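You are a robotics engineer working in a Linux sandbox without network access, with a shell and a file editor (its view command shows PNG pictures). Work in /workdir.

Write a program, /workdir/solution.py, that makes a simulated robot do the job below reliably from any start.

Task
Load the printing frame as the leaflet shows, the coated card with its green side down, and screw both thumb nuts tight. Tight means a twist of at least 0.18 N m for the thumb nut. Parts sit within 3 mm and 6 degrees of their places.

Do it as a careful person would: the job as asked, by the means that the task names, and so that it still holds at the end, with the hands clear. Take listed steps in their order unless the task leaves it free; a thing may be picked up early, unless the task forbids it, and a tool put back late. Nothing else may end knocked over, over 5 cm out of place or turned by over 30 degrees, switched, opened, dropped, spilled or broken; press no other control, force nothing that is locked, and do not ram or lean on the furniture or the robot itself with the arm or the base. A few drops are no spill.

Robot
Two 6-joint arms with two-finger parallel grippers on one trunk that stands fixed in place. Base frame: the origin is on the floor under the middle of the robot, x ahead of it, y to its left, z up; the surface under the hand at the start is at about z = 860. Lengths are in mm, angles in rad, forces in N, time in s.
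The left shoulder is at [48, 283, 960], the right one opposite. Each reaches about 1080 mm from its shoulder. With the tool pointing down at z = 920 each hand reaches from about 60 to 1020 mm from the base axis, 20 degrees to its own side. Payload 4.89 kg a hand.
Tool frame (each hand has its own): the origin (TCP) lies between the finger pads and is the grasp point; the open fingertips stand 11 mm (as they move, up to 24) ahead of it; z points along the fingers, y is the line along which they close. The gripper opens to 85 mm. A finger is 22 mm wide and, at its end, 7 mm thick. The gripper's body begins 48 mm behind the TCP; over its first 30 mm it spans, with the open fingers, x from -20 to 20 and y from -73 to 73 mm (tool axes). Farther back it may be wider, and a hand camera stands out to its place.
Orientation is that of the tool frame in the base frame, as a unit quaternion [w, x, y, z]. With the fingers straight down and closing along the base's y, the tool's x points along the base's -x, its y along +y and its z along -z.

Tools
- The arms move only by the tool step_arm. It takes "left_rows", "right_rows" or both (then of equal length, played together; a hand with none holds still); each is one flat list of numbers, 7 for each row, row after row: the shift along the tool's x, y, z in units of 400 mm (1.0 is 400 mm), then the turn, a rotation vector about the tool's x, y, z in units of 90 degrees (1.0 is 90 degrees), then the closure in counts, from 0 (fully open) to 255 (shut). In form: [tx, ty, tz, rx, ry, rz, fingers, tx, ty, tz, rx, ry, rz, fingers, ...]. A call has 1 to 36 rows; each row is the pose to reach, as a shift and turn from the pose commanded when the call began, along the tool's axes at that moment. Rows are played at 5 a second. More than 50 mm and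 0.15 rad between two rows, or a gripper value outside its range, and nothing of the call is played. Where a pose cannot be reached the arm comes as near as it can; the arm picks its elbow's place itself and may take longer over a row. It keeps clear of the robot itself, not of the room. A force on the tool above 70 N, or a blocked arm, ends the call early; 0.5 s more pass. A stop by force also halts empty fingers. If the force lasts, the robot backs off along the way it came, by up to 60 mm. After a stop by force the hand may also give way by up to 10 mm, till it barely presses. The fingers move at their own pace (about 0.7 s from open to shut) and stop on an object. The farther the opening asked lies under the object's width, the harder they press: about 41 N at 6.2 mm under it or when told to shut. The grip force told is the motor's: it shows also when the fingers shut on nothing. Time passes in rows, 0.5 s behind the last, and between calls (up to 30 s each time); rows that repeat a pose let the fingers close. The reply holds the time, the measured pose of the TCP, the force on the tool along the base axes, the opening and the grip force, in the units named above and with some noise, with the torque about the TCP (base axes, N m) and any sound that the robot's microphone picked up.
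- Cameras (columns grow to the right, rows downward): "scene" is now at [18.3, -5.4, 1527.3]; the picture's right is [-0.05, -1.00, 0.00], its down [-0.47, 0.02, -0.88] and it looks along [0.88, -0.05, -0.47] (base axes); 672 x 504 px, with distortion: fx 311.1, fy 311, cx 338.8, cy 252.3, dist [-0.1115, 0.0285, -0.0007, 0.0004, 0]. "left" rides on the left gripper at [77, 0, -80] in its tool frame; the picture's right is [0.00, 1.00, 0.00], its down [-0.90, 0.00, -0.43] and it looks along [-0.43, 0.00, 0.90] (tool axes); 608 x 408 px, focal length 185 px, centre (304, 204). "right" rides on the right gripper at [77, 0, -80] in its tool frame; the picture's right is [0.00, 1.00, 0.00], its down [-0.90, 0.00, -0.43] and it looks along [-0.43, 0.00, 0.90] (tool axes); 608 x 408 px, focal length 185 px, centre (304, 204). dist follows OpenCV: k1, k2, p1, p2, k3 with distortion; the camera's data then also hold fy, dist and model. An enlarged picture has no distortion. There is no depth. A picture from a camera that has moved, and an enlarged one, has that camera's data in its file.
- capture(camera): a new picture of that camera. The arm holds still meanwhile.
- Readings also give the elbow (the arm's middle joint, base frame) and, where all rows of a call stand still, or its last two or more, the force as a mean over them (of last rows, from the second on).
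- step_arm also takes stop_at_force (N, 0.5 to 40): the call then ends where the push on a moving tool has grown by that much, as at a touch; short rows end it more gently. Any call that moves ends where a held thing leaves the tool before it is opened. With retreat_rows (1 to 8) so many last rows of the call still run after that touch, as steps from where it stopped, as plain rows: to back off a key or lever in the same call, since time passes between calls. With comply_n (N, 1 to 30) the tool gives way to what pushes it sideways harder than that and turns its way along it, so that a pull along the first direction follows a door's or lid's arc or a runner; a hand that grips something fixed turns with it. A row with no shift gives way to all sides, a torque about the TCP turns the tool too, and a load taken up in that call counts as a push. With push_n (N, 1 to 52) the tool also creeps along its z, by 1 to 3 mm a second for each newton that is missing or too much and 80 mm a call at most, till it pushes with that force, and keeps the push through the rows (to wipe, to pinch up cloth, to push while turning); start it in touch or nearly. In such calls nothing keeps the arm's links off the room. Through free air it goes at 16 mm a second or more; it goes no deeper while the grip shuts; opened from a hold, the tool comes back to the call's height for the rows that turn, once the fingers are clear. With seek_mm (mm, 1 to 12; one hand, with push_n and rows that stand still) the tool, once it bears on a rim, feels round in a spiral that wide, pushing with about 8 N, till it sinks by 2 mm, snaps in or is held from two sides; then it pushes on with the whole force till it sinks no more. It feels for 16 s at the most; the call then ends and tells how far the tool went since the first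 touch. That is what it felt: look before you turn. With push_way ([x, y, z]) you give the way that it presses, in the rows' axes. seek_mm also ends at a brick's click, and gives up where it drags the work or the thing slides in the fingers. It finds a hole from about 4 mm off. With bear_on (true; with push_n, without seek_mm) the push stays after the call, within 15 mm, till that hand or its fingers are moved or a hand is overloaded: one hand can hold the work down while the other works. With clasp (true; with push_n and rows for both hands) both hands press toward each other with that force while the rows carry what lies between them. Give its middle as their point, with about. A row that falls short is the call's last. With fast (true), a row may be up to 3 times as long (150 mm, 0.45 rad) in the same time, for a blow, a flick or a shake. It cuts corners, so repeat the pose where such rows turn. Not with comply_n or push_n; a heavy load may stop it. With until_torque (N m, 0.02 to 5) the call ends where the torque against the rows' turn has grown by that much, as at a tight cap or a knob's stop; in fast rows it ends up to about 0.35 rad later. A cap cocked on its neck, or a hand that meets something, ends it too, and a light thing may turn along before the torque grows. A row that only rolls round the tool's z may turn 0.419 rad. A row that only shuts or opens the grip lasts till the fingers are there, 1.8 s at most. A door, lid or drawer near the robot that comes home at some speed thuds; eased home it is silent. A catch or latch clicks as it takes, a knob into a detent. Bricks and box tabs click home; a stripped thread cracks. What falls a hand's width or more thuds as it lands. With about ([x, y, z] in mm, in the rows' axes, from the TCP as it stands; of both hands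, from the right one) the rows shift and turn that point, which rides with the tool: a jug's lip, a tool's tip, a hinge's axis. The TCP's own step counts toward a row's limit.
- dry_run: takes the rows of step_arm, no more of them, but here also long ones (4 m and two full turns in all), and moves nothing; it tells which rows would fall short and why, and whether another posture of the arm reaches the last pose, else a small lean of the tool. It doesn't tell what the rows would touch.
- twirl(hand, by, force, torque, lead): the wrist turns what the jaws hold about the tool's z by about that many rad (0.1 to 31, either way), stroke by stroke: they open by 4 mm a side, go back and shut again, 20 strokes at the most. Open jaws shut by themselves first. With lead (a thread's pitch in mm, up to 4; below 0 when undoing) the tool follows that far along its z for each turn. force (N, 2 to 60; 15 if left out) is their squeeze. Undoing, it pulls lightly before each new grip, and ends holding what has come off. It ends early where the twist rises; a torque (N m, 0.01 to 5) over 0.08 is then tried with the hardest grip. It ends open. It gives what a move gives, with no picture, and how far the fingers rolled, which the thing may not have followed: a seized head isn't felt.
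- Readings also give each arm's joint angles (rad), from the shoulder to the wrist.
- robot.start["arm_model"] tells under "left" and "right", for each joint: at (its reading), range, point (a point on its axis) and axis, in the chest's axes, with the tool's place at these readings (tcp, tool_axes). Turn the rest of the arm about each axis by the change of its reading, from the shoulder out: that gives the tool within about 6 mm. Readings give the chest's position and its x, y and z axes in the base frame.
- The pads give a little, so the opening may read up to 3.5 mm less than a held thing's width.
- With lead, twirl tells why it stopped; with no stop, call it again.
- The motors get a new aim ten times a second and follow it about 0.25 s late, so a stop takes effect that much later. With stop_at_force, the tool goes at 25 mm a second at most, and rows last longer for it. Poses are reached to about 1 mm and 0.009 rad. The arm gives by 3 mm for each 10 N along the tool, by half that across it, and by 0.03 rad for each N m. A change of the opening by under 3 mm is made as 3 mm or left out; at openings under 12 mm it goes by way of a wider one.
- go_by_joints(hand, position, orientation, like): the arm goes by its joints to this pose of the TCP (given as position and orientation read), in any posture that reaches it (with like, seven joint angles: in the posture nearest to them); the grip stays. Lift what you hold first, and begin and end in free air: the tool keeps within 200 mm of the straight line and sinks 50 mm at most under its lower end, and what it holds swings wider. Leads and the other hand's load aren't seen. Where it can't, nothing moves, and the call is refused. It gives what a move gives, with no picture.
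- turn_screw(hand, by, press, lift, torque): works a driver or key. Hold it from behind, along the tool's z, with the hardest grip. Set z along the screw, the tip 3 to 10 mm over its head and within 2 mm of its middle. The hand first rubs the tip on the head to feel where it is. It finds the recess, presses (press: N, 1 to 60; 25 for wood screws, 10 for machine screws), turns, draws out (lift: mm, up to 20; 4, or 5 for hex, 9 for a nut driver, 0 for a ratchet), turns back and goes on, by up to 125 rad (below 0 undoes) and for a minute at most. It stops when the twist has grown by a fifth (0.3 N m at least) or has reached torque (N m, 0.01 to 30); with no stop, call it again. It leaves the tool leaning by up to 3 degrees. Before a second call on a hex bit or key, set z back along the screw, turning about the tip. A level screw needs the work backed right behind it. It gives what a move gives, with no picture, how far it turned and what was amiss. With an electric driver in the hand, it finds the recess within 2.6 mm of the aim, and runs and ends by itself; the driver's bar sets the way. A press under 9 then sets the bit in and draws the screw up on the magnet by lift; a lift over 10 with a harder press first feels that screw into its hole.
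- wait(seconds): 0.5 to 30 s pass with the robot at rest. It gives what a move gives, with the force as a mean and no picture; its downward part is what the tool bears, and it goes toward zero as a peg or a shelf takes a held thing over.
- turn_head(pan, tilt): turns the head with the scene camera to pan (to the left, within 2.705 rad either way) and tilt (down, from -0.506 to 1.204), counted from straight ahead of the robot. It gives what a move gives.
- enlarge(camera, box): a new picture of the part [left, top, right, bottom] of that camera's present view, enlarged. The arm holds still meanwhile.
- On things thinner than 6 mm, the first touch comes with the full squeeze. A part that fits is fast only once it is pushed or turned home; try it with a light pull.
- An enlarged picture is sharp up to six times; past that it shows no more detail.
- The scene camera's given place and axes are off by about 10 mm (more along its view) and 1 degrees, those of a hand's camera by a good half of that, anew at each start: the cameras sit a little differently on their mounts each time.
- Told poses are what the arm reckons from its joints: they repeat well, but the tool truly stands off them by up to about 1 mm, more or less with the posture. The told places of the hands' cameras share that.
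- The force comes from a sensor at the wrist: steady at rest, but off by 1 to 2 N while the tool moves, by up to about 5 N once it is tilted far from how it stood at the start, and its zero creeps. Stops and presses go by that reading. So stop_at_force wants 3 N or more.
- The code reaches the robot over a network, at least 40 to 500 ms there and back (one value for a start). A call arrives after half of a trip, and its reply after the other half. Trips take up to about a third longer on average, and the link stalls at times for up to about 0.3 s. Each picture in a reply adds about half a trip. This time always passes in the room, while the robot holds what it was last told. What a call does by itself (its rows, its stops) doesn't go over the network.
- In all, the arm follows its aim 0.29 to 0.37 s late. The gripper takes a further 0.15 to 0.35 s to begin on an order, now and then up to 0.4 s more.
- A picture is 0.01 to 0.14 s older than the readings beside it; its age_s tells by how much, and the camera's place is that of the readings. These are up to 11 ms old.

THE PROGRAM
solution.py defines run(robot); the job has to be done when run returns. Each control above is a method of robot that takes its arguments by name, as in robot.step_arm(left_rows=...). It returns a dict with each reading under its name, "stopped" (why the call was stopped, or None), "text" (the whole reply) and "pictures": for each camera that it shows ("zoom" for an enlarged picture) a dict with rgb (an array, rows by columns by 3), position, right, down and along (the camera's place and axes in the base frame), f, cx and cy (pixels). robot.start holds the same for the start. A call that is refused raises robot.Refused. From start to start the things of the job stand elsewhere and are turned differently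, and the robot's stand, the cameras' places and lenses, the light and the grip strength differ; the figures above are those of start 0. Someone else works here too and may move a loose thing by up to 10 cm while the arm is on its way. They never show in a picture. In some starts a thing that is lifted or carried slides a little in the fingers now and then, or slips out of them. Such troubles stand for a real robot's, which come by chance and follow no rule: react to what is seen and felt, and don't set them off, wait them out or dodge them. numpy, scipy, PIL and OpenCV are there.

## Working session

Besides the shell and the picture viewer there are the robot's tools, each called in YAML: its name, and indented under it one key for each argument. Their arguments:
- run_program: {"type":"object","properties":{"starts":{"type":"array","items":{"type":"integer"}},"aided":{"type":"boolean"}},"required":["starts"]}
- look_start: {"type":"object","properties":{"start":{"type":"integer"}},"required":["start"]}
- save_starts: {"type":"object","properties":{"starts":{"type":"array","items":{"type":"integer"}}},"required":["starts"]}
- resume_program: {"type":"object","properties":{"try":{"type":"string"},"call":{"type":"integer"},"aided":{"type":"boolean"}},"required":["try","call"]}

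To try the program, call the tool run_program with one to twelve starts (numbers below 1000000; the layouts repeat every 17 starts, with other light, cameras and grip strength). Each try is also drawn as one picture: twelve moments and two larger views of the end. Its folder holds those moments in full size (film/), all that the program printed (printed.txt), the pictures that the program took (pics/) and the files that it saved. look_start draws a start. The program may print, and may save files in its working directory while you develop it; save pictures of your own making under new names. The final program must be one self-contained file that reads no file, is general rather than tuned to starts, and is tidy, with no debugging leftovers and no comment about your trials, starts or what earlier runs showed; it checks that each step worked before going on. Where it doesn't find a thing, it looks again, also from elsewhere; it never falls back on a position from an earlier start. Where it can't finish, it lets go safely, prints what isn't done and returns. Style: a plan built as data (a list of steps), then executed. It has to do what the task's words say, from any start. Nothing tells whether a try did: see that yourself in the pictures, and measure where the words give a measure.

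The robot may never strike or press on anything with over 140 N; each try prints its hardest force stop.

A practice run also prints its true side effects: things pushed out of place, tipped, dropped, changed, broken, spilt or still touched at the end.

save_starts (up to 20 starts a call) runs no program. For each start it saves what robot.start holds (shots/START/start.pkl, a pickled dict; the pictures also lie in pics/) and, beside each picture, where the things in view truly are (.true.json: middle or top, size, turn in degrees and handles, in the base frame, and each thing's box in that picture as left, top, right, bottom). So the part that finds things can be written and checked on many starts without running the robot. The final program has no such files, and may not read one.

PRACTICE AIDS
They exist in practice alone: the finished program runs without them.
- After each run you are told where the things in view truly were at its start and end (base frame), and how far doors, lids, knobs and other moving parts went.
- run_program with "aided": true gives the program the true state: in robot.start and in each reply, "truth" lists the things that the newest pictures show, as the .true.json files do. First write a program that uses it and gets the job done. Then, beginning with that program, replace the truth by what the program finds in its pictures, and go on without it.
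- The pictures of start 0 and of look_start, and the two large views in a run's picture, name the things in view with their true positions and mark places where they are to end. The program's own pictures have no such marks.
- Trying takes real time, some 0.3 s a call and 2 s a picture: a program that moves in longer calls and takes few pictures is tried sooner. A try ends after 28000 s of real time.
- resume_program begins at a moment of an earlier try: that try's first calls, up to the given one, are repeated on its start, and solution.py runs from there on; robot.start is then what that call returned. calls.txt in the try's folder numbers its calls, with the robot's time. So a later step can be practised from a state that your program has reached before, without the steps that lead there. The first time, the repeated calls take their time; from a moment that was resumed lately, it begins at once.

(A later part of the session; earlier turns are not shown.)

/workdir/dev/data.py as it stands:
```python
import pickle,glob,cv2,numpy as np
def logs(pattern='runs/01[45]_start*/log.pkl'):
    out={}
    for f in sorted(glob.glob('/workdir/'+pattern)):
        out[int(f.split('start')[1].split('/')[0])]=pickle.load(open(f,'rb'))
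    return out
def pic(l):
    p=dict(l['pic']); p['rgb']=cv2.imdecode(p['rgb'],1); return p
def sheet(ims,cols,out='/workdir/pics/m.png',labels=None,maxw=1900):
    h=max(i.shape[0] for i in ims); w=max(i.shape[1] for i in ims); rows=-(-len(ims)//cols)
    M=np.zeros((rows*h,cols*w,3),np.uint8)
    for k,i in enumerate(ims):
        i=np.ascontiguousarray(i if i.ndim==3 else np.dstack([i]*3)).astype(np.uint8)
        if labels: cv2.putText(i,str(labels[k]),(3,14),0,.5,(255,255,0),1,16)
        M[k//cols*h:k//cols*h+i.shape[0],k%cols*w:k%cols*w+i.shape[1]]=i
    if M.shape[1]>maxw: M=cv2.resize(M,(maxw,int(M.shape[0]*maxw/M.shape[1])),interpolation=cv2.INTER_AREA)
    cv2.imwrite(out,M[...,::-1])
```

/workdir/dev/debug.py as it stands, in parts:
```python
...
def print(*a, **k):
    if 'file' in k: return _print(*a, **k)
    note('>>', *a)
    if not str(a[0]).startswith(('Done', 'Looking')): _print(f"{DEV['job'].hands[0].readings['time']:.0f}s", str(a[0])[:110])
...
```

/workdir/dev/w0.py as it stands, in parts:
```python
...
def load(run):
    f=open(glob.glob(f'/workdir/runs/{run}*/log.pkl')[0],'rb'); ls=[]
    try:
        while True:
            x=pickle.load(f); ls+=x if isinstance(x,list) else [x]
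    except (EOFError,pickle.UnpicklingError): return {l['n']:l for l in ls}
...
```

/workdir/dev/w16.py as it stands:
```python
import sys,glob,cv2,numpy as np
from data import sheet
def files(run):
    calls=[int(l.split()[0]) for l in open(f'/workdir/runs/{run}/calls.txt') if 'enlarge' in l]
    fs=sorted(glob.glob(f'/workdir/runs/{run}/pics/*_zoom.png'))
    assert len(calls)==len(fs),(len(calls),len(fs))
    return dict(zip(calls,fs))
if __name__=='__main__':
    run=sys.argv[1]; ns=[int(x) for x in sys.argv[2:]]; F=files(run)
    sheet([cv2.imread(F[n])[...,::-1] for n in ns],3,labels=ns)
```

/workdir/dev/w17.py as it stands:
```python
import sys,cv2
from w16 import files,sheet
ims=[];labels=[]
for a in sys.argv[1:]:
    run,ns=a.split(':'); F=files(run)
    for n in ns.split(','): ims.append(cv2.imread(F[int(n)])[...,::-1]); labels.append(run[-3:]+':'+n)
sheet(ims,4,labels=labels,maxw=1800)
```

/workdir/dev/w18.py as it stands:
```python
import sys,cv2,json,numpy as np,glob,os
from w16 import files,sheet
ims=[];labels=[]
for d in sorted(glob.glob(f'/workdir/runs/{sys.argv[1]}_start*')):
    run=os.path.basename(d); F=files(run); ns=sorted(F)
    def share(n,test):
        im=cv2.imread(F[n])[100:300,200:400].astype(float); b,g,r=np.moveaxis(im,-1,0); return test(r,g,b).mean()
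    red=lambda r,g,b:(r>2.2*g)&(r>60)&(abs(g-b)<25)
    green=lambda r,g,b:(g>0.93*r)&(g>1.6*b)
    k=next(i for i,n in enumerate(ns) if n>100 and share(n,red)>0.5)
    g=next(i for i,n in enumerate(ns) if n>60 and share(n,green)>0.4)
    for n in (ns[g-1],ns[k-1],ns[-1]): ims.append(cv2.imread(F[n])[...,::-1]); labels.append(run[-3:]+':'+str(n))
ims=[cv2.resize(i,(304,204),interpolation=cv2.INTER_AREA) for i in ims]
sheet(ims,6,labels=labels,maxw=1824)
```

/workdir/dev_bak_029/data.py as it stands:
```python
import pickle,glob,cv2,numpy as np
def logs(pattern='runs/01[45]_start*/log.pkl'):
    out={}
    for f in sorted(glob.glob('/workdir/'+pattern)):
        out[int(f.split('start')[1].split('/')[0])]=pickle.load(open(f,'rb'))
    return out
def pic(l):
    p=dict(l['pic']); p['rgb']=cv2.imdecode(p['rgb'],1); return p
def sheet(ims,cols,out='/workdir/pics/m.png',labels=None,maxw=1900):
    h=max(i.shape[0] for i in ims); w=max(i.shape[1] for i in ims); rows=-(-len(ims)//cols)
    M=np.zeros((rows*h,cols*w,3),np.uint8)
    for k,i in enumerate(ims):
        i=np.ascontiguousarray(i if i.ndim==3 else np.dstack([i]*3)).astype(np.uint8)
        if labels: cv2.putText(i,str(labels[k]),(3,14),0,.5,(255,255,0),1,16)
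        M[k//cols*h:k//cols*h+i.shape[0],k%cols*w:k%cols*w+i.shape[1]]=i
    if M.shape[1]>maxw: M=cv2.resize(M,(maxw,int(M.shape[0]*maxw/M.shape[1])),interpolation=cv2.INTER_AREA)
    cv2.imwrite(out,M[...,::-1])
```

run_program:
  starts: [217,222,223,224,225,226,227,228,229,230,231]

```text
start 217: the program ran to its end; ended at 1346 s after 567 calls; force stops 0; side effects: none; picture: runs/036_start217/film.png
truly, at the start (base frame, mm): glass pane middle [885.0, 225.0, 879.0], turned -90.0 degrees; fern negative middle [780.0, 110.0, 879.0], turned -90.0 degrees; coated card middle [780.0, 225.0, 879.0], turned -90.0 degrees; felt pad middle [780.0, -285.0, 879.0], turned -90.0 degrees; pressure back middle [780.0, -165.0, 881.0], turned -90.0 degrees; pressure bar middle [890.0, -190.0, 880.0], turned -90.0 degrees; thumb nut middle [835.0, -263.0, 875.0], turned -6.0 degrees; thumb nut middle [844.0, -313.0, 875.0], turned 34.0 degrees
truly, at the end (base frame, mm): glass pane middle [875.0, -20.0, 873.0], turned -90.0 degrees; fern negative middle [875.0, -20.0, 876.0], turned -90.0 degrees; coated card middle [875.0, -19.0, 878.0], turned -91.0 degrees; felt pad middle [875.0, -20.0, 881.0], turned -90.0 degrees; pressure back middle [875.0, -20.0, 885.0], turned -90.0 degrees; pressure bar middle [875.0, -20.0, 890.0], turned -90.0 degrees; thumb nut middle [876.0, 36.0, 899.0], turned -70.0 degrees; thumb nut middle [874.0, -76.0, 899.0], turned -161.0 degrees; yellow t-shirt middle [792.0, 420.0, 892.0], its own corners (two of the hem, then the upper outer ends) [[736.0, 382.0, 861.0], [776.0, 403.0, 861.0], [872.0, 372.0, 865.0], [753.0, 511.0, 861.0]], the middle of its top edge [868.0, 467.0, 869.0], 23% lying open; blue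 fern tea towel middle [611.0, -714.0, 880.0], its own corners [[495.0, -801.0, 863.0], [639.0, -759.0, 861.0], [740.0, -683.0, 874.0], [545.0, -680.0, 861.0]], 30% lying open
truly, parts that move: painting bench top left drawer slides from 0 (shut) to 601 (open) mm: 0 at the start, 0 to 0 on the way, 0 at the end; ultrasonic run key slides from 0 (shut) to 4 (open) mm: -0 at the start, -0 to -0 on the way, -0 at the end; painting bench bottom left drawer slides from 0 (shut) to 601 (open) mm: 0 at the start, 0 to 0 on the way, 0 at the end; painting bench top right drawer slides from 0 (shut) to 601 (open) mm: 0 at the start, 0 to 0 on the way, 0 at the end; painting bench bottom right drawer slides from 0 (shut) to 601 (open) mm: 0 at the start, 0 to 0 on the way, 0 at the end
Done: find the frame and the parts.
Done: lay in the glass pane.
Done: lay in the negative.
Done: lay in the coated card, green side down.
Done: lay in the felt pad.
Done: lay in the pressure back.
Done: put the pressure bar over the studs.
Done: set the first nut on a stud.
Done: run the first nut down.
Done: set the second nut on a stud.
Done: run the second nut down.
The first nut bears a twist of 0.28 N m.
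The second nut bears a twist of 0.33 N m.
Done: tighten both nuts.
Done: take the hands clear.

start 222: the program ran to its end; ended at 1118 s after 509 calls; force stops 0; side effects: none; picture: runs/036_start222/film.png
truly, at the start (base frame, mm): glass pane middle [885.0, 275.0, 879.0], turned -90.0 degrees; fern negative middle [780.0, 160.0, 879.0], turned -90.0 degrees; coated card middle [780.0, 275.0, 879.0], turned -90.0 degrees; felt pad middle [780.0, -235.0, 879.0], turned -90.0 degrees; pressure back middle [780.0, -115.0, 881.0], turned -90.0 degrees; pressure bar middle [890.0, -140.0, 880.0], turned -90.0 degrees; thumb nut middle [701.0, -227.0, 868.0], turned 49.0 degrees; thumb nut middle [939.0, -154.0, 875.0], turned 165.0 degrees
truly, at the end (base frame, mm): glass pane middle [876.0, 30.0, 873.0], turned -91.0 degrees; fern negative middle [875.0, 30.0, 876.0], turned -91.0 degrees; coated card middle [875.0, 30.0, 878.0], turned -91.0 degrees; felt pad middle [875.0, 30.0, 881.0], turned -91.0 degrees; pressure back middle [875.0, 31.0, 885.0], turned -91.0 degrees; pressure bar middle [874.0, 29.0, 890.0], turned -91.0 degrees; thumb nut middle [875.0, -26.0, 899.0], turned -52.0 degrees; thumb nut middle [876.0, 86.0, 899.0], turned -168.0 degrees; blue fern tea towel middle [611.0, -664.0, 880.0], its own corners [[495.0, -751.0, 863.0], [639.0, -709.0, 861.0], [740.0, -633.0, 874.0], [545.0, -630.0, 861.0]], 30% lying open; yellow t-shirt middle [792.0, 470.0, 892.0], its own corners (two of the hem, then the upper outer ends) [[736.0, 432.0, 861.0], [776.0, 453.0, 861.0], [872.0, 422.0, 865.0], [753.0, 561.0, 861.0]], the middle of its top edge [868.0, 517.0, 869.0], 23% lying open
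truly, parts that move: painting bench top left drawer slides from 0 (shut) to 601 (open) mm: 0 at the start, 0 to 0 on the way, 0 at the end; ultrasonic run key slides from 0 (shut) to 4 (open) mm: -0 at the start, -0 to -0 on the way, -0 at the end; painting bench top right drawer slides from 0 (shut) to 601 (open) mm: 0 at the start, 0 to 0 on the way, 0 at the end; painting bench bottom right drawer slides from 0 (shut) to 601 (open) mm: 0 at the start, 0 to 0 on the way, 0 at the end; painting bench bottom left drawer slides from 0 (shut) to 601 (open) mm: 0 at the start, 0 to 0 on the way, 0 at the end
Done: find the frame and the parts.
Done: lay in the glass pane.
Done: lay in the negative.
Done: lay in the coated card, green side down.
Done: lay in the felt pad.
Done: lay in the pressure back.
Done: put the pressure bar over the studs.
Done: set the first nut on a stud.
Done: run the first nut down.
Looking again: a nut is not where it was.
Done: set the second nut on a stud.
Done: run the second nut down.
The first nut bears a twist of 0.38 N m.
The second nut bears a twist of 0.33 N m.
Done: tighten both nuts.
Done: take the hands clear.

start 223: the program ran to its end; ended at 1047 s after 503 calls; force stops 0; side effects: none; picture: runs/036_start223/film.png
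truly, at the start (base frame, mm): glass pane middle [885.0, 325.0, 879.0], turned -90.0 degrees; fern negative middle [780.0, 210.0, 879.0], turned -90.0 degrees; coated card middle [780.0, 325.0, 879.0], turned -90.0 degrees; felt pad middle [780.0, -185.0, 879.0], turned -90.0 degrees; pressure back middle [780.0, -65.0, 881.0], turned -90.0 degrees; pressure bar middle [890.0, -90.0, 880.0], turned -90.0 degrees; thumb nut middle [701.0, -111.0, 868.0], turned -162.0 degrees; thumb nut middle [959.0, -90.0, 868.0], turned -37.0 degrees; paint rag middle [806.0, -358.0, 861.0], its own corners [[886.0, -430.0, 861.0], [878.0, -282.0, 863.0], [731.0, -288.0, 863.0], [739.0, -435.0, 862.0]], 100% lying open; printing frame parts board middle [830.0, 70.0, 869.0], turned -90.0 degrees
truly, at the end (base frame, mm): glass pane middle [876.0, 80.0, 873.0], turned -91.0 degrees; fern negative middle [875.0, 80.0, 876.0], turned -91.0 degrees; coated card middle [876.0, 80.0, 878.0], turned -91.0 degrees; felt pad middle [876.0, 81.0, 881.0], turned -91.0 degrees; pressure back middle [876.0, 80.0, 885.0], turned -91.0 degrees; pressure bar middle [877.0, 80.0, 890.0], turned -91.0 degrees; thumb nut middle [876.0, 136.0, 899.0], turned -165.0 degrees; thumb nut middle [875.0, 24.0, 899.0], turned -49.0 degrees; blue fern tea towel middle [611.0, -614.0, 880.0], its own corners [[495.0, -701.0, 863.0], [639.0, -659.0, 861.0], [740.0, -583.0, 874.0], [545.0, -580.0, 861.0]], 30% lying open; yellow t-shirt middle [792.0, 520.0, 892.0], its own corners (two of the hem, then the upper outer ends) [[736.0, 482.0, 861.0], [776.0, 503.0, 861.0], [872.0, 472.0, 865.0], [753.0, 611.0, 861.0]], the middle of its top edge [868.0, 567.0, 869.0], 23% lying open
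truly, parts that move: painting bench top left drawer slides from 0 (shut) to 601 (open) mm: 0 at the start, 0 to 0 on the way, 0 at the end; ultrasonic run key slides from 0 (shut) to 4 (open) mm: -0 at the start, -0 to -0 on the way, -0 at the end; painting bench bottom left drawer slides from 0 (shut) to 601 (open) mm: 0 at the start, 0 to 0 on the way, 0 at the end; painting bench top right drawer slides from 0 (shut) to 601 (open) mm: 0 at the start, 0 to 0 on the way, 0 at the end; painting bench bottom right drawer slides from 0 (shut) to 601 (open) mm: 0 at the start, 0 to 0 on the way, 0 at the end
Done: find the frame and the parts.
Done: lay in the glass pane.
Done: lay in the negative.
Setback: the left hand did not arrive: stopped in row 5 (left hand): the held thing left the tool; the commanded pose is now the measured one.
Looking again: the coated card is not where it was.
Done: lay in the coated card, green side down.
Done: lay in the felt pad.
Done: lay in the pressure back.
Done: put the pressure bar over the studs.
Done: set the first nut on a stud.
Done: run the first nut down.
Done: set the second nut on a stud.
Done: run the second nut down.
The first nut bears a twist of 0.31 N m.
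The second nut bears a twist of 0.34 N m.
Done: tighten both nuts.
Done: take the hands clear.

start 224: the program ran to its end; ended at 1055 s after 504 calls; force stops 0; side effects: none; picture: runs/036_start224/film.png
truly, at the start (base frame, mm): glass pane middle [835.0, 275.0, 879.0], turned -90.0 degrees; fern negative middle [730.0, 160.0, 879.0], turned -90.0 degrees; coated card middle [730.0, 275.0, 879.0], turned -90.0 degrees; felt pad middle [730.0, -235.0, 879.0], turned -90.0 degrees; pressure back middle [730.0, -115.0, 881.0], turned -90.0 degrees; pressure bar middle [840.0, -140.0, 880.0], turned -90.0 degrees; thumb nut middle [652.0, -211.0, 870.0], turned 117.0 degrees; thumb nut middle [829.0, -304.0, 867.0], turned 125.0 degrees; yellow t-shirt middle [742.0, 470.0, 892.0], its own corners (two of the hem, then the upper outer ends) [[686.0, 432.0, 861.0], [726.0, 453.0, 861.0], [822.0, 422.0, 865.0], [703.0, 561.0, 861.0]], the middle of its top edge [818.0, 517.0, 869.0], 23% lying open; printing frame parts board middle [780.0, 20.0, 869.0], turned -90.0 degrees; printing frame middle [825.0, 30.0, 888.0], turned -90.0 degrees; paint rag middle [756.0, -408.0, 861.0], its own corners [[836.0, -480.0, 861.0], [828.0, -332.0, 863.0], [681.0, -338.0, 863.0], [689.0, -485.0, 862.0]], 100% lying open
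truly, at the end (base frame, mm): glass pane middle [825.0, 30.0, 873.0], turned -90.0 degrees; fern negative middle [825.0, 31.0, 876.0], turned -91.0 degrees; coated card middle [824.0, 30.0, 878.0], turned -90.0 degrees; felt pad middle [824.0, 30.0, 881.0], turned -90.0 degrees; pressure back middle [824.0, 31.0, 886.0], turned -91.0 degrees; pressure bar middle [824.0, 31.0, 891.0], turned -91.0 degrees; thumb nut middle [825.0, 86.0, 900.0], turned -38.0 degrees; thumb nut middle [824.0, -26.0, 900.0], turned 155.0 degrees; blue fern tea towel middle [561.0, -664.0, 880.0], its own corners [[445.0, -751.0, 863.0], [589.0, -709.0, 861.0], [690.0, -633.0, 874.0], [495.0, -630.0, 861.0]], 30% lying open; yellow t-shirt middle [742.0, 470.0, 892.0], its own corners (two of the hem, then the upper outer ends) [[686.0, 432.0, 861.0], [726.0, 453.0, 861.0], [822.0, 422.0, 865.0], [703.0, 561.0, 861.0]], the middle of its top edge [818.0, 517.0, 869.0], 23% lying open; paint rag middle [756.0, -408.0, 861.0], its own corners [[836.0, -480.0, 861.0], [828.0, -332.0, 863.0], [681.0, -338.0, 863.0], [689.0, -485.0, 862.0]], 100% lying open
truly, parts that move: ultrasonic run key slides from 0 (shut) to 4 (open) mm: -0 at the start, -0 to -0 on the way, -0 at the end; painting bench top left drawer slides from 0 (shut) to 601 (open) mm: 0 at the start, 0 to 0 on the way, 0 at the end; painting bench top right drawer slides from 0 (shut) to 601 (open) mm: 0 at the start, 0 to 0 on the way, 0 at the end; painting bench bottom right drawer slides from 0 (shut) to 601 (open) mm: 0 at the start, 0 to 0 on the way, 0 at the end; painting bench bottom left drawer slides from 0 (shut) to 601 (open) mm: 0 at the start, 0 to 0 on the way, 0 at the end
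Done: find the frame and the parts.
Done: lay in the glass pane.
Done: lay in the negative.
Done: lay in the coated card, green side down.
Done: lay in the felt pad.
Done: lay in the pressure back.
Done: put the pressure bar over the studs.
Done: set the first nut on a stud.
Done: run the first nut down.
Done: set the second nut on a stud.
Done: run the second nut down.
The first nut bears a twist of 0.46 N m.
The second nut bears a twist of 0.43 N m.
Done: tighten both nuts.
Done: take the hands clear.

start 225: the program ran to its end; ended at 1148 s after 577 calls; force stops 0; side effects: none; picture: runs/036_start225/film.png
truly, at the start (base frame, mm): glass pane middle [835.0, 275.0, 879.0], turned -90.0 degrees; fern negative middle [730.0, 160.0, 879.0], turned -90.0 degrees; coated card middle [730.0, 275.0, 879.0], turned -90.0 degrees; felt pad middle [730.0, -235.0, 879.0], turned -90.0 degrees; pressure back middle [730.0, -115.0, 881.0], turned -90.0 degrees; pressure bar middle [840.0, -140.0, 880.0], turned -90.0 degrees; thumb nut middle [898.0, -193.0, 875.0], turned 3.0 degrees; thumb nut middle [695.0, -30.0, 875.0], turned 2.0 degrees; printing frame parts board middle [780.0, 20.0, 869.0], turned -90.0 degrees; printing frame middle [825.0, 30.0, 887.0], turned -90.0 degrees; paint rag middle [756.0, -408.0, 861.0], its own corners [[836.0, -480.0, 861.0], [828.0, -332.0, 863.0], [681.0, -338.0, 863.0], [689.0, -485.0, 862.0]], 100% lying open; yellow t-shirt middle [742.0, 470.0, 892.0], its own corners (two of the hem, then the upper outer ends) [[686.0, 432.0, 861.0], [726.0, 453.0, 861.0], [822.0, 422.0, 865.0], [703.0, 561.0, 861.0]], the middle of its top edge [818.0, 517.0, 869.0], 23% lying open
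truly, at the end (base frame, mm): glass pane middle [825.0, 30.0, 873.0], turned -91.0 degrees; fern negative middle [825.0, 30.0, 876.0], turned -91.0 degrees; coated card middle [825.0, 30.0, 878.0], turned -91.0 degrees; felt pad middle [825.0, 30.0, 881.0], turned -90.0 degrees; pressure back middle [826.0, 30.0, 885.0], turned -90.0 degrees; pressure bar middle [827.0, 31.0, 890.0], turned -91.0 degrees; thumb nut middle [825.0, -26.0, 899.0], turned -3.0 degrees; thumb nut middle [826.0, 86.0, 899.0], turned -43.0 degrees; blue fern tea towel middle [561.0, -664.0, 880.0], its own corners [[445.0, -751.0, 863.0], [589.0, -709.0, 861.0], [690.0, -633.0, 874.0], [495.0, -630.0, 861.0]], 30% lying open; yellow t-shirt middle [742.0, 470.0, 892.0], its own corners (two of the hem, then the upper outer ends) [[686.0, 432.0, 861.0], [726.0, 453.0, 861.0], [822.0, 422.0, 865.0], [703.0, 561.0, 861.0]], the middle of its top edge [818.0, 517.0, 869.0], 23% lying open; paint rag middle [756.0, -408.0, 861.0], its own corners [[836.0, -480.0, 861.0], [828.0, -332.0, 863.0], [681.0, -338.0, 863.0], [689.0, -485.0, 862.0]], 100% lying open
truly, parts that move: ultrasonic run key slides from 0 (shut) to 4 (open) mm: -0 at the start, -0 to -0 on the way, -0 at the end; painting bench top left drawer slides from 0 (shut) to 601 (open) mm: 0 at the start, 0 to 0 on the way, 0 at the end; painting bench top right drawer slides from 0 (shut) to 601 (open) mm: 0 at the start, 0 to 0 on the way, 0 at the end; painting bench bottom right drawer slides from 0 (shut) to 601 (open) mm: 0 at the start, 0 to 0 on the way, 0 at the end; painting bench bottom left drawer slides from 0 (shut) to 601 (open) mm: 0 at the start, 0 to 0 on the way, 0 at the end
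Done: find the frame and the parts.
Done: lay in the glass pane.
Done: lay in the negative.
Done: lay in the coated card, green side down.
Done: lay in the felt pad.
Done: lay in the pressure back.
Done: put the pressure bar over the studs.
Done: set the first nut on a stud.
Done: run the first nut down.
Done: set the second nut on a stud.
Done: run the second nut down.
The first nut bears a twist of 0.26 N m.
The second nut bears a twist of 0.45 N m.
Done: tighten both nuts.
Done: take the hands clear.

start 226: the program ran to its end; ended at 1247 s after 555 calls; force stops 0; side effects: none; picture: runs/036_start226/film.png
truly, at the start (base frame, mm): glass pane middle [835.0, 275.0, 879.0], turned -90.0 degrees; fern negative middle [730.0, 160.0, 879.0], turned -90.0 degrees; coated card middle [730.0, 275.0, 879.0], turned -90.0 degrees; felt pad middle [730.0, -235.0, 879.0], turned -90.0 degrees; pressure back middle [730.0, -115.0, 881.0], turned -90.0 degrees; pressure bar middle [840.0, -140.0, 880.0], turned -90.0 degrees; thumb nut middle [826.0, -273.0, 875.0], turned 86.0 degrees; thumb nut middle [915.0, -112.0, 867.0], turned 105.0 degrees; yellow t-shirt middle [742.0, 470.0, 892.0], its own corners (two of the hem, then the upper outer ends) [[686.0, 432.0, 861.0], [726.0, 453.0, 861.0], [822.0, 422.0, 865.0], [703.0, 561.0, 861.0]], the middle of its top edge [818.0, 517.0, 869.0], 23% lying open; paint rag middle [756.0, -408.0, 861.0], its own corners [[836.0, -480.0, 861.0], [828.0, -332.0, 863.0], [681.0, -338.0, 863.0], [689.0, -485.0, 862.0]], 100% lying open
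truly, at the end (base frame, mm): glass pane middle [825.0, 30.0, 873.0], turned -91.0 degrees; fern negative middle [826.0, 30.0, 876.0], turned -91.0 degrees; coated card middle [826.0, 30.0, 878.0], turned -91.0 degrees; felt pad middle [826.0, 30.0, 881.0], turned -91.0 degrees; pressure back middle [825.0, 30.0, 886.0], turned -91.0 degrees; pressure bar middle [825.0, 29.0, 891.0], turned -91.0 degrees; thumb nut middle [826.0, 86.0, 900.0], turned -102.0 degrees; thumb nut middle [825.0, -26.0, 900.0], turned 103.0 degrees; blue fern tea towel middle [561.0, -664.0, 880.0], its own corners [[445.0, -751.0, 863.0], [589.0, -709.0, 861.0], [690.0, -633.0, 874.0], [495.0, -630.0, 861.0]], 30% lying open; yellow t-shirt middle [742.0, 470.0, 892.0], its own corners (two of the hem, then the upper outer ends) [[686.0, 432.0, 861.0], [726.0, 453.0, 861.0], [822.0, 422.0, 865.0], [703.0, 561.0, 861.0]], the middle of its top edge [818.0, 517.0, 869.0], 23% lying open; paint rag middle [756.0, -408.0, 861.0], its own corners [[836.0, -480.0, 861.0], [828.0, -332.0, 863.0], [681.0, -338.0, 863.0], [689.0, -485.0, 862.0]], 100% lying open
truly, parts that move: ultrasonic run key slides from 0 (shut) to 4 (open) mm: -0 at the start, -0 to -0 on the way, -0 at the end; painting bench top left drawer slides from 0 (shut) to 601 (open) mm: 0 at the start, 0 to 0 on the way, 0 at the end; painting bench top right drawer slides from 0 (shut) to 601 (open) mm: 0 at the start, 0 to 0 on the way, 0 at the end; painting bench bottom right drawer slides from 0 (shut) to 601 (open) mm: 0 at the start, 0 to 0 on the way, 0 at the end; painting bench bottom left drawer slides from 0 (shut) to 601 (open) mm: 0 at the start, 0 to 0 on the way, 0 at the end
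Done: find the frame and the parts.
Done: lay in the glass pane.
Done: lay in the negative.
Done: lay in the coated card, green side down.
Done: lay in the felt pad.
Setback: the right hand did not arrive: stopped in row 7 (right hand): the held thing left the tool; the commanded pose is now the measured one.
Looking again: the pressure back is not where it was.
Done: lay in the pressure back.
Done: put the pressure bar over the studs.
Done: set the first nut on a stud.
Done: run the first nut down.
Setback: the right hand did not arrive: stopped in row 9 (right hand): the held thing left the tool; the commanded pose is now the measured one.
Done: set the second nut on a stud.
Done: run the second nut down.
The first nut bears a twist of 0.49 N m.
The second nut bears a twist of 0.47 N m.
Done: tighten both nuts.
Done: take the hands clear.

start 227: the program ran to its end; ended at 1134 s after 542 calls; force stops 0; side effects: none; picture: runs/036_start227/film.png
truly, at the start (base frame, mm): glass pane middle [835.0, 275.0, 879.0], turned -90.0 degrees; fern negative middle [730.0, 160.0, 879.0], turned -90.0 degrees; coated card middle [730.0, 275.0, 879.0], turned -90.0 degrees; felt pad middle [730.0, -235.0, 879.0], turned -90.0 degrees; pressure back middle [730.0, -115.0, 881.0], turned -90.0 degrees; pressure bar middle [840.0, -140.0, 880.0], turned -90.0 degrees; thumb nut middle [892.0, -288.0, 875.0], turned -83.0 degrees; thumb nut middle [880.0, -223.0, 875.0], turned -14.0 degrees; yellow t-shirt middle [742.0, 470.0, 892.0], its own corners (two of the hem, then the upper outer ends) [[686.0, 432.0, 861.0], [726.0, 453.0, 861.0], [822.0, 422.0, 865.0], [703.0, 561.0, 861.0]], the middle of its top edge [818.0, 517.0, 869.0], 23%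 lying open; paint rag middle [756.0, -408.0, 861.0], its own corners [[836.0, -480.0, 861.0], [828.0, -332.0, 863.0], [681.0, -338.0, 863.0], [689.0, -485.0, 862.0]], 100% lying open
truly, at the end (base frame, mm): glass pane middle [825.0, 31.0, 873.0], turned -90.0 degrees; fern negative middle [824.0, 30.0, 876.0], turned -90.0 degrees; coated card middle [824.0, 30.0, 878.0], turned -90.0 degrees; felt pad middle [825.0, 30.0, 881.0], turned -90.0 degrees; pressure back middle [825.0, 31.0, 885.0], turned -90.0 degrees; pressure bar middle [826.0, 31.0, 890.0], turned -91.0 degrees; thumb nut middle [824.0, -26.0, 899.0], turned -103.0 degrees; thumb nut middle [825.0, 86.0, 900.0], turned 97.0 degrees; blue fern tea towel middle [561.0, -664.0, 880.0], its own corners [[445.0, -751.0, 863.0], [589.0, -709.0, 861.0], [690.0, -633.0, 874.0], [495.0, -630.0, 861.0]], 30% lying open; yellow t-shirt middle [742.0, 470.0, 892.0], its own corners (two of the hem, then the upper outer ends) [[686.0, 432.0, 861.0], [726.0, 453.0, 861.0], [822.0, 422.0, 865.0], [703.0, 561.0, 861.0]], the middle of its top edge [818.0, 517.0, 869.0], 23% lying open; paint rag middle [756.0, -408.0, 861.0], its own corners [[836.0, -480.0, 861.0], [828.0, -332.0, 863.0], [681.0, -338.0, 863.0], [689.0, -485.0, 862.0]], 100% lying open
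truly, parts that move: painting bench top left drawer slides from 0 (shut) to 601 (open) mm: 0 at the start, 0 to 0 on the way, 0 at the end; ultrasonic run key slides from 0 (shut) to 4 (open) mm: -0 at the start, -0 to -0 on the way, -0 at the end; painting bench bottom left drawer slides from 0 (shut) to 601 (open) mm: 0 at the start, 0 to 0 on the way, 0 at the end; painting bench top right drawer slides from 0 (shut) to 601 (open) mm: 0 at the start, 0 to 0 on the way, 0 at the end; painting bench bottom right drawer slides from 0 (shut) to 601 (open) mm: 0 at the start, 0 to 0 on the way, 0 at the end
Done: find the frame and the parts.
Done: lay in the glass pane.
Done: lay in the negative.
Done: lay in the coated card, green side down.
Done: lay in the felt pad.
Done: lay in the pressure back.
Done: put the pressure bar over the studs.
Done: set the first nut on a stud.
Done: run the first nut down.
Done: set the second nut on a stud.
Done: run the second nut down.
The first nut bears a twist of 0.27 N m.
The second nut bears a twist of 0.33 N m.
Done: tighten both nuts.
Done: take the hands clear.

start 228: the program ran to its end; ended at 1225 s after 549 calls; force stops 0; side effects: none; picture: runs/036_start228/film.png
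truly, at the start (base frame, mm): glass pane middle [835.0, 275.0, 879.0], turned -90.0 degrees; fern negative middle [730.0, 160.0, 879.0], turned -90.0 degrees; coated card middle [730.0, 275.0, 879.0], turned -90.0 degrees; felt pad middle [730.0, -235.0, 879.0], turned -90.0 degrees; pressure back middle [730.0, -115.0, 881.0], turned -90.0 degrees; pressure bar middle [840.0, -140.0, 880.0], turned -90.0 degrees; thumb nut middle [909.0, -57.0, 870.0], turned -106.0 degrees; thumb nut middle [914.0, -195.0, 867.0], turned 88.0 degrees; printing frame parts board middle [780.0, 20.0, 869.0], turned -90.0 degrees; paint rag middle [756.0, -408.0, 861.0], its own corners [[836.0, -480.0, 861.0], [828.0, -332.0, 863.0], [681.0, -338.0, 863.0], [689.0, -485.0, 862.0]], 100% lying open
truly, at the end (base frame, mm): glass pane middle [825.0, 30.0, 873.0], turned -90.0 degrees; fern negative middle [825.0, 30.0, 876.0], turned -91.0 degrees; coated card middle [824.0, 30.0, 878.0], turned -91.0 degrees; felt pad middle [824.0, 30.0, 881.0], turned -91.0 degrees; pressure back middle [824.0, 31.0, 885.0], turned -91.0 degrees; pressure bar middle [824.0, 31.0, 890.0], turned -91.0 degrees; thumb nut middle [824.0, -26.0, 899.0], turned -102.0 degrees; thumb nut middle [825.0, 86.0, 899.0], turned 77.0 degrees; blue fern tea towel middle [561.0, -664.0, 880.0], its own corners [[445.0, -751.0, 863.0], [589.0, -709.0, 861.0], [690.0, -633.0, 874.0], [495.0, -630.0, 861.0]], 30% lying open; yellow t-shirt middle [742.0, 470.0, 892.0], its own corners (two of the hem, then the upper outer ends) [[686.0, 432.0, 861.0], [726.0, 453.0, 861.0], [822.0, 422.0, 865.0], [703.0, 561.0, 861.0]], the middle of its top edge [818.0, 517.0, 869.0], 23% lying open; paint rag middle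 [756.0, -408.0, 861.0], its own corners [[836.0, -480.0, 861.0], [828.0, -332.0, 863.0], [681.0, -338.0, 863.0], [689.0, -485.0, 862.0]], 100% lying open
truly, parts that move: ultrasonic run key slides from 0 (shut) to 4 (open) mm: -0 at the start, -0 to -0 on the way, -0 at the end; painting bench top left drawer slides from 0 (shut) to 601 (open) mm: 0 at the start, 0 to 0 on the way, 0 at the end; painting bench bottom left drawer slides from 0 (shut) to 601 (open) mm: 0 at the start, 0 to 0 on the way, 0 at the end; painting bench top right drawer slides from 0 (shut) to 601 (open) mm: 0 at the start, 0 to 0 on the way, 0 at the end; painting bench bottom right drawer slides from 0 (shut) to 601 (open) mm: 0 at the start, 0 to 0 on the way, 0 at the end
Done: find the frame and the parts.
Done: lay in the glass pane.
Done: lay in the negative.
Done: lay in the coated card, green side down.
Done: lay in the felt pad.
Done: lay in the pressure back.
Done: put the pressure bar over the studs.
Done: set the first nut on a stud.
Done: run the first nut down.
Done: set the second nut on a stud.
Done: run the second nut down.
The first nut bears a twist of 0.25 N m.
The second nut bears a twist of 0.33 N m.
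Done: tighten both nuts.
Done: take the hands clear.

start 229: the program ran to its end; ended at 1070 s after 514 calls; force stops 0; side effects: none; picture: runs/036_start229/film.png
truly, at the start (base frame, mm): glass pane middle [885.0, 325.0, 879.0], turned -90.0 degrees; fern negative middle [780.0, 210.0, 879.0], turned -90.0 degrees; coated card middle [780.0, 325.0, 879.0], turned -90.0 degrees; felt pad middle [780.0, -185.0, 879.0], turned -90.0 degrees; pressure back middle [780.0, -65.0, 881.0], turned -90.0 degrees; pressure bar middle [890.0, -90.0, 880.0], turned -90.0 degrees; thumb nut middle [778.0, 45.0, 875.0], turned -144.0 degrees; thumb nut middle [697.0, -141.0, 873.0], turned 96.0 degrees; printing frame parts board middle [830.0, 70.0, 869.0], turned -90.0 degrees; printing frame middle [875.0, 80.0, 888.0], turned -90.0 degrees
truly, at the end (base frame, mm): glass pane middle [875.0, 80.0, 873.0], turned -90.0 degrees; fern negative middle [874.0, 80.0, 876.0], turned -90.0 degrees; coated card middle [875.0, 80.0, 878.0], turned -91.0 degrees; felt pad middle [876.0, 81.0, 881.0], turned -91.0 degrees; pressure back middle [876.0, 80.0, 885.0], turned -91.0 degrees; pressure bar middle [876.0, 81.0, 890.0], turned -91.0 degrees; thumb nut middle [874.0, 24.0, 899.0], turned -164.0 degrees; thumb nut middle [876.0, 136.0, 899.0], turned 45.0 degrees; blue fern tea towel middle [611.0, -614.0, 880.0], its own corners [[495.0, -701.0, 863.0], [639.0, -659.0, 861.0], [740.0, -583.0, 874.0], [545.0, -580.0, 861.0]], 30% lying open; yellow t-shirt middle [792.0, 520.0, 892.0], its own corners (two of the hem, then the upper outer ends) [[736.0, 482.0, 861.0], [776.0, 503.0, 861.0], [872.0, 472.0, 865.0], [753.0, 611.0, 861.0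]], the middle of its top edge [868.0, 567.0, 869.0], 23% lying open
truly, parts that move: painting bench top left drawer slides from 0 (shut) to 601 (open) mm: 0 at the start, 0 to 0 on the way, 0 at the end; painting bench bottom left drawer slides from 0 (shut) to 601 (open) mm: 0 at the start, 0 to 0 on the way, 0 at the end; ultrasonic run key slides from 0 (shut) to 4 (open) mm: -0 at the start, -0 to -0 on the way, -0 at the end; painting bench top right drawer slides from 0 (shut) to 601 (open) mm: 0 at the start, 0 to 0 on the way, 0 at the end; painting bench bottom right drawer slides from 0 (shut) to 601 (open) mm: 0 at the start, 0 to 0 on the way, 0 at the end
Done: find the frame and the parts.
Done: lay in the glass pane.
Done: lay in the negative.
Done: lay in the coated card, green side down.
Done: lay in the felt pad.
Done: lay in the pressure back.
Done: put the pressure bar over the studs.
Done: set the first nut on a stud.
Done: run the first nut down.
Looking again: a nut is not where it was.
Looking again: a nut is not where it was.
Looking again: a nut is not where it was.
Looking again: a nut is not where it was.
Looking again: a nut is not where it was.
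Looking again: a nut is not where it was.
Done: set the second nut on a stud.
Done: run the second nut down.
The first nut bears a twist of 0.33 N m.
The second nut bears a twist of 0.28 N m.
Done: tighten both nuts.
Done: take the hands clear.

start 230: the program ran to its end; ended at 1153 s after 515 calls; force stops 0; side effects: none; picture: runs/036_start230/film.png
truly, at the start (base frame, mm): glass pane middle [835.0, 175.0, 879.0], turned -90.0 degrees; fern negative middle [730.0, 60.0, 879.0], turned -90.0 degrees; coated card middle [730.0, 175.0, 879.0], turned -90.0 degrees; felt pad middle [730.0, -335.0, 879.0], turned -90.0 degrees; pressure back middle [730.0, -215.0, 881.0], turned -90.0 degrees; pressure bar middle [840.0, -240.0, 880.0], turned -90.0 degrees; thumb nut middle [743.0, -93.0, 875.0], turned -2.0 degrees; thumb nut middle [887.0, -194.0, 875.0], turned -85.0 degrees; yellow t-shirt middle [742.0, 370.0, 892.0], its own corners (two of the hem, then the upper outer ends) [[686.0, 332.0, 861.0], [726.0, 353.0, 861.0], [822.0, 322.0, 865.0], [703.0, 461.0, 861.0]], the middle of its top edge [818.0, 417.0, 869.0], 23% lying open; printing frame parts board middle [780.0, -80.0, 869.0], turned -90.0 degrees; printing frame middle [825.0, -70.0, 887.0], turned -90.0 degrees; airbrush colour cup middle [880.0, 310.0, 876.0], turned 90.0 degrees; airbrush colour cup middle [880.0, 370.0, 876.0], turned 90.0 degrees
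truly, at the end (base frame, mm): glass pane middle [825.0, -70.0, 873.0], turned -91.0 degrees; fern negative middle [825.0, -70.0, 876.0], turned -91.0 degrees; coated card middle [825.0, -70.0, 878.0], turned -90.0 degrees; felt pad middle [824.0, -70.0, 881.0], turned -90.0 degrees; pressure back middle [823.0, -69.0, 885.0], turned -90.0 degrees; pressure bar middle [823.0, -69.0, 890.0], turned -90.0 degrees; thumb nut middle [824.0, -14.0, 899.0], turned 38.0 degrees; thumb nut middle [824.0, -126.0, 899.0], turned -68.0 degrees; yellow t-shirt middle [742.0, 370.0, 892.0], its own corners (two of the hem, then the upper outer ends) [[686.0, 332.0, 861.0], [726.0, 353.0, 861.0], [822.0, 322.0, 865.0], [703.0, 461.0, 861.0]], the middle of its top edge [818.0, 417.0, 869.0], 23% lying open; paint rag middle [756.0, -508.0, 861.0], its own corners [[836.0, -580.0, 861.0], [828.0, -432.0, 863.0], [681.0, -438.0, 863.0], [689.0, -585.0, 862.0]], 100% lying open
truly, parts that move: ultrasonic run key slides from 0 (shut) to 4 (open) mm: -0 at the start, -0 to -0 on the way, -0 at the end; painting bench top left drawer slides from 0 (shut) to 601 (open) mm: 0 at the start, 0 to 0 on the way, 0 at the end; painting bench top right drawer slides from 0 (shut) to 601 (open) mm: 0 at the start, 0 to 0 on the way, 0 at the end; painting bench bottom right drawer slides from 0 (shut) to 601 (open) mm: 0 at the start, 0 to 0 on the way, 0 at the end; painting bench bottom left drawer slides from 0 (shut) to 601 (open) mm: 0 at the start, 0 to 0 on the way, 0 at the end
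Done: find the frame and the parts.
Done: lay in the glass pane.
Done: lay in the negative.
Done: lay in the coated card, green side down.
Done: lay in the felt pad.
Done: lay in the pressure back.
Done: put the pressure bar over the studs.
Done: set the first nut on a stud.
Done: run the first nut down.
Done: set the second nut on a stud.
Done: run the second nut down.
The first nut bears a twist of 0.25 N m.
The second nut bears a twist of 0.32 N m.
Done: tighten both nuts.
Done: take the hands clear.

start 231: the program ran to its end; ended at 1141 s after 525 calls; force stops 0; side effects: none; picture: runs/036_start231/film.png
truly, at the start (base frame, mm): glass pane middle [885.0, 275.0, 879.0], turned -90.0 degrees; fern negative middle [780.0, 160.0, 879.0], turned -90.0 degrees; coated card middle [780.0, 275.0, 879.0], turned -90.0 degrees; felt pad middle [780.0, -235.0, 879.0], turned -90.0 degrees; pressure back middle [780.0, -115.0, 881.0], turned -90.0 degrees; pressure bar middle [890.0, -140.0, 880.0], turned -90.0 degrees; thumb nut middle [786.0, -27.0, 875.0], turned 57.0 degrees; thumb nut middle [940.0, -111.0, 875.0], turned 84.0 degrees; yellow t-shirt middle [792.0, 470.0, 892.0], its own corners (two of the hem, then the upper outer ends) [[736.0, 432.0, 861.0], [776.0, 453.0, 861.0], [872.0, 422.0, 865.0], [753.0, 561.0, 861.0]], the middle of its top edge [868.0, 517.0, 869.0], 23% lying open; airbrush colour cup middle [930.0, 410.0, 876.0], turned 90.0 degrees; airbrush colour cup middle [930.0, 470.0, 876.0], turned 90.0 degrees; separated paint bottle middle [930.0, 580.0, 908.0], turned 90.0 degrees; ultrasonic run key middle [1021.0, 358.0, 890.0], slid to -0.0 (shut 0.0, open 4.0)
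truly, at the end (base frame, mm): glass pane middle [875.0, 30.0, 873.0], turned -90.0 degrees; fern negative middle [875.0, 30.0, 876.0], turned -91.0 degrees; coated card middle [875.0, 31.0, 878.0], turned -91.0 degrees; felt pad middle [876.0, 30.0, 881.0], turned -91.0 degrees; pressure back middle [875.0, 30.0, 885.0], turned -90.0 degrees; pressure bar middle [876.0, 31.0, 890.0], turned -90.0 degrees; thumb nut middle [874.0, -26.0, 899.0], turned -136.0 degrees; thumb nut middle [876.0, 86.0, 900.0], turned -178.0 degrees; blue fern tea towel middle [611.0, -664.0, 880.0], its own corners [[495.0, -751.0, 863.0], [639.0, -709.0, 861.0], [740.0, -633.0, 874.0], [545.0, -630.0, 861.0]], 30% lying open; yellow t-shirt middle [792.0, 470.0, 892.0], its own corners (two of the hem, then the upper outer ends) [[736.0, 432.0, 861.0], [776.0, 453.0, 861.0], [872.0, 422.0, 865.0], [753.0, 561.0, 861.0]], the middle of its top edge [868.0, 517.0, 869.0], 23% lying open
truly, parts that move: ultrasonic run key slides from 0 (shut) to 4 (open) mm: -0 at the start, -0 to -0 on the way, -0 at the end; painting bench top left drawer slides from 0 (shut) to 601 (open) mm: 0 at the start, 0 to 0 on the way, 0 at the end; painting bench bottom left drawer slides from 0 (shut) to 601 (open) mm: 0 at the start, 0 to 0 on the way, 0 at the end; painting bench top right drawer slides from 0 (shut) to 601 (open) mm: 0 at the start, 0 to 0 on the way, 0 at the end; painting bench bottom right drawer slides from 0 (shut) to 601 (open) mm: 0 at the start, 0 to 0 on the way, 0 at the end
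Done: find the frame and the parts.
Done: lay in the glass pane.
Done: lay in the negative.
Done: lay in the coated card, green side down.
Done: lay in the felt pad.
Done: lay in the pressure back.
Done: put the pressure bar over the studs.
Done: set the first nut on a stud.
Done: run the first nut down.
Done: set the second nut on a stud.
Done: run the second nut down.
The first nut bears a twist of 0.27 N m.
The second nut bears a twist of 0.27 N m.
Done: tighten both nuts.
Done: take the hands clear.
```

```bash
cd /workdir/dev; cmp ../solution.py final_035.py && cmp ../solution.py ../runs/036_start231/solution.py && echo "solution.py is the file that was tried"; python w18.py 036 && cp ../pics/m.png ../pics/check036.png
python - <<'E'
import json,numpy as np
from w16 import files
F=files('036_start217')
print([(n,round(json.load(open(F[n].replace('.png','.json')))['f'])) for n in sorted(F) if 60<n<150])
F=files('036_start229')
print([(n,np.round(json.load(open(F[n].replace('.png','.json')))['position']).tolist()) for n in sorted(F) if 290<n<350])
E
```

```text
solution.py is the file that was tried
[(64, 407), (65, 580), (67, 580), (69, 601), (75, 430), (76, 398), (78, 423), (79, 308), (87, 407), (88, 575), (90, 582), (93, 601), (100, 562), (110, 411), (111, 396), (113, 414), (114, 308), (123, 418), (124, 580), (126, 580), (128, 613), (134, 453), (135, 395), (137, 451), (138, 324), (146, 426), (147, 580), (149, 579)]
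[(301, [799.0, -21.0, 1021.0]), (302, [799.0, -21.0, 1021.0]), (306, [693.0, -87.0, 1040.0]), (308, [590.0, -140.0, 982.0]), (310, [573.0, -152.0, 946.0]), (316, [878.0, 112.0, 1052.0]), (317, [878.0, 112.0, 1052.0]), (318, [877.0, 113.0, 1052.0]), (319, [877.0, 113.0, 1052.0]), (320, [877.0, 113.0, 1052.0]), (321, [877.0, 113.0, 1052.0]), (322, [877.0, 112.0, 1052.0]), (324, [876.0, 113.0, 1045.0]), (325, [876.0, 113.0, 1044.0]), (326, [876.0, 113.0, 1044.0]), (327, [876.0, 113.0, 1044.0]), (328, [876.0, 113.0, 1044.0]), (329, [876.0, 113.0, 1044.0]), (344, [876.0, 84.0, 1053.0]), (346, [875.0, 84.0, 1054.0]), (348, [771.0, 137.0, 998.0])]
```

View /workdir/pics/check036.png

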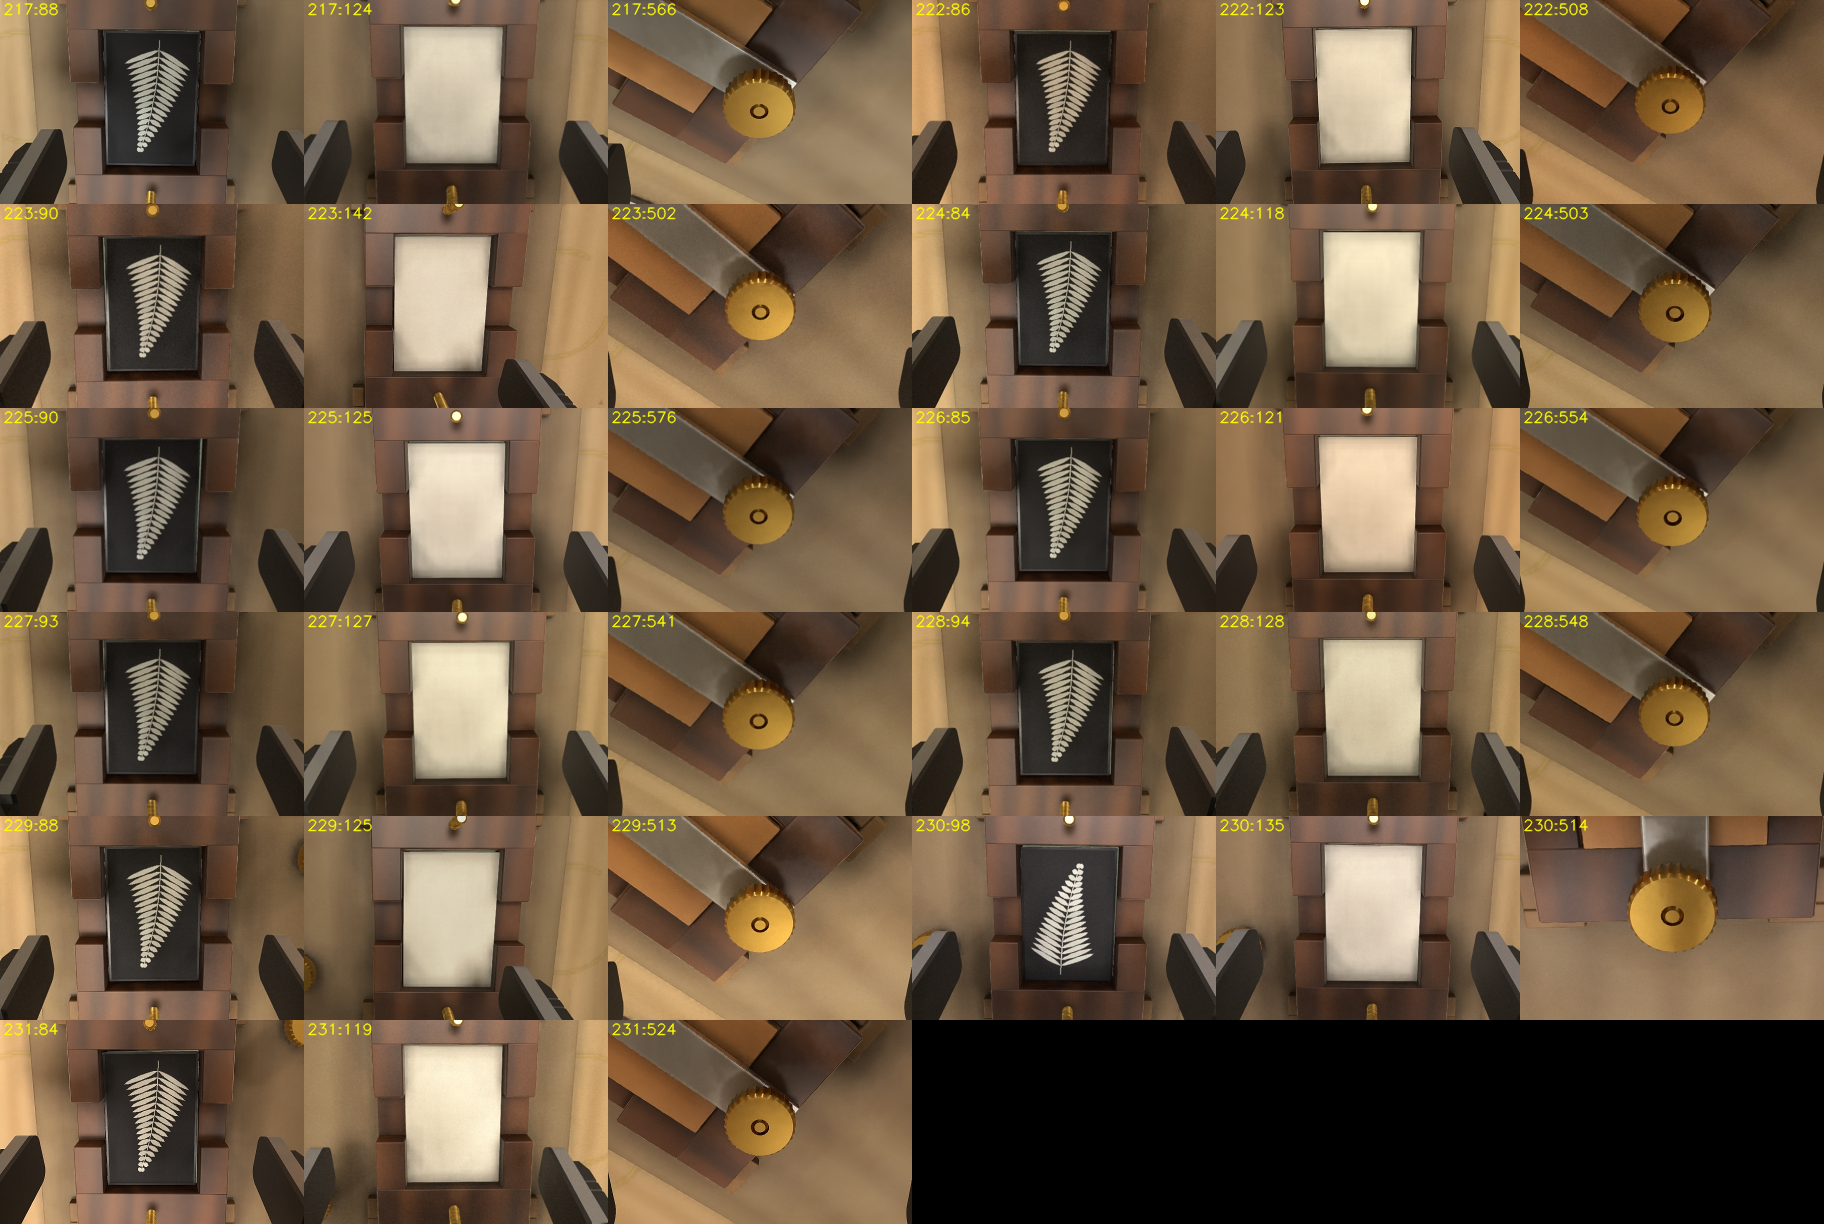

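```bash
cd /workdir/dev; python - <<'E'
import json
from w16 import files
for run,n in (('036_start230',98),('036_start231',84),('036_start229',88)):
    j=json.load(open(files(run)[n].replace('.png','.json'))); print(run,n,'camera right',j['right'],'down',j['down'])
E
python w17.py 036_start229:306,310,316,324,344,346 036_start230:98 036_start231:84
cmp ../solution.py ../runs/036_start231/solution.py && echo "same as tried"; grep -nE "open\(|pickle|truth|imwrite|imread|np\.load|np\.save|debug" ../solution.py; grep -nE "^(import|from) " ../solution.py
```

```text
036_start230 98 camera right [1.0, 0.0022, -0.0031] down [0.0027, -0.9839, 0.1782]
036_start231 84 camera right [-1.0, 0.0027, -0.0028] down [0.0022, 0.9829, 0.1838]
036_start229 88 camera right [-1.0, 0.0035, -0.0003] down [0.0034, 0.9838, 0.1798]
same as tried
6:from collections import namedtuple
7:from dataclasses import dataclass
8:from functools import cache, cached_property
9:from itertools import chain, cycle, product
11:import cv2
12:import numpy as np
13:from scipy import ndimage
14:from scipy.optimize import least_squares
15:from scipy.spatial.transform import Rotation
16:from scipy.special import expit
```

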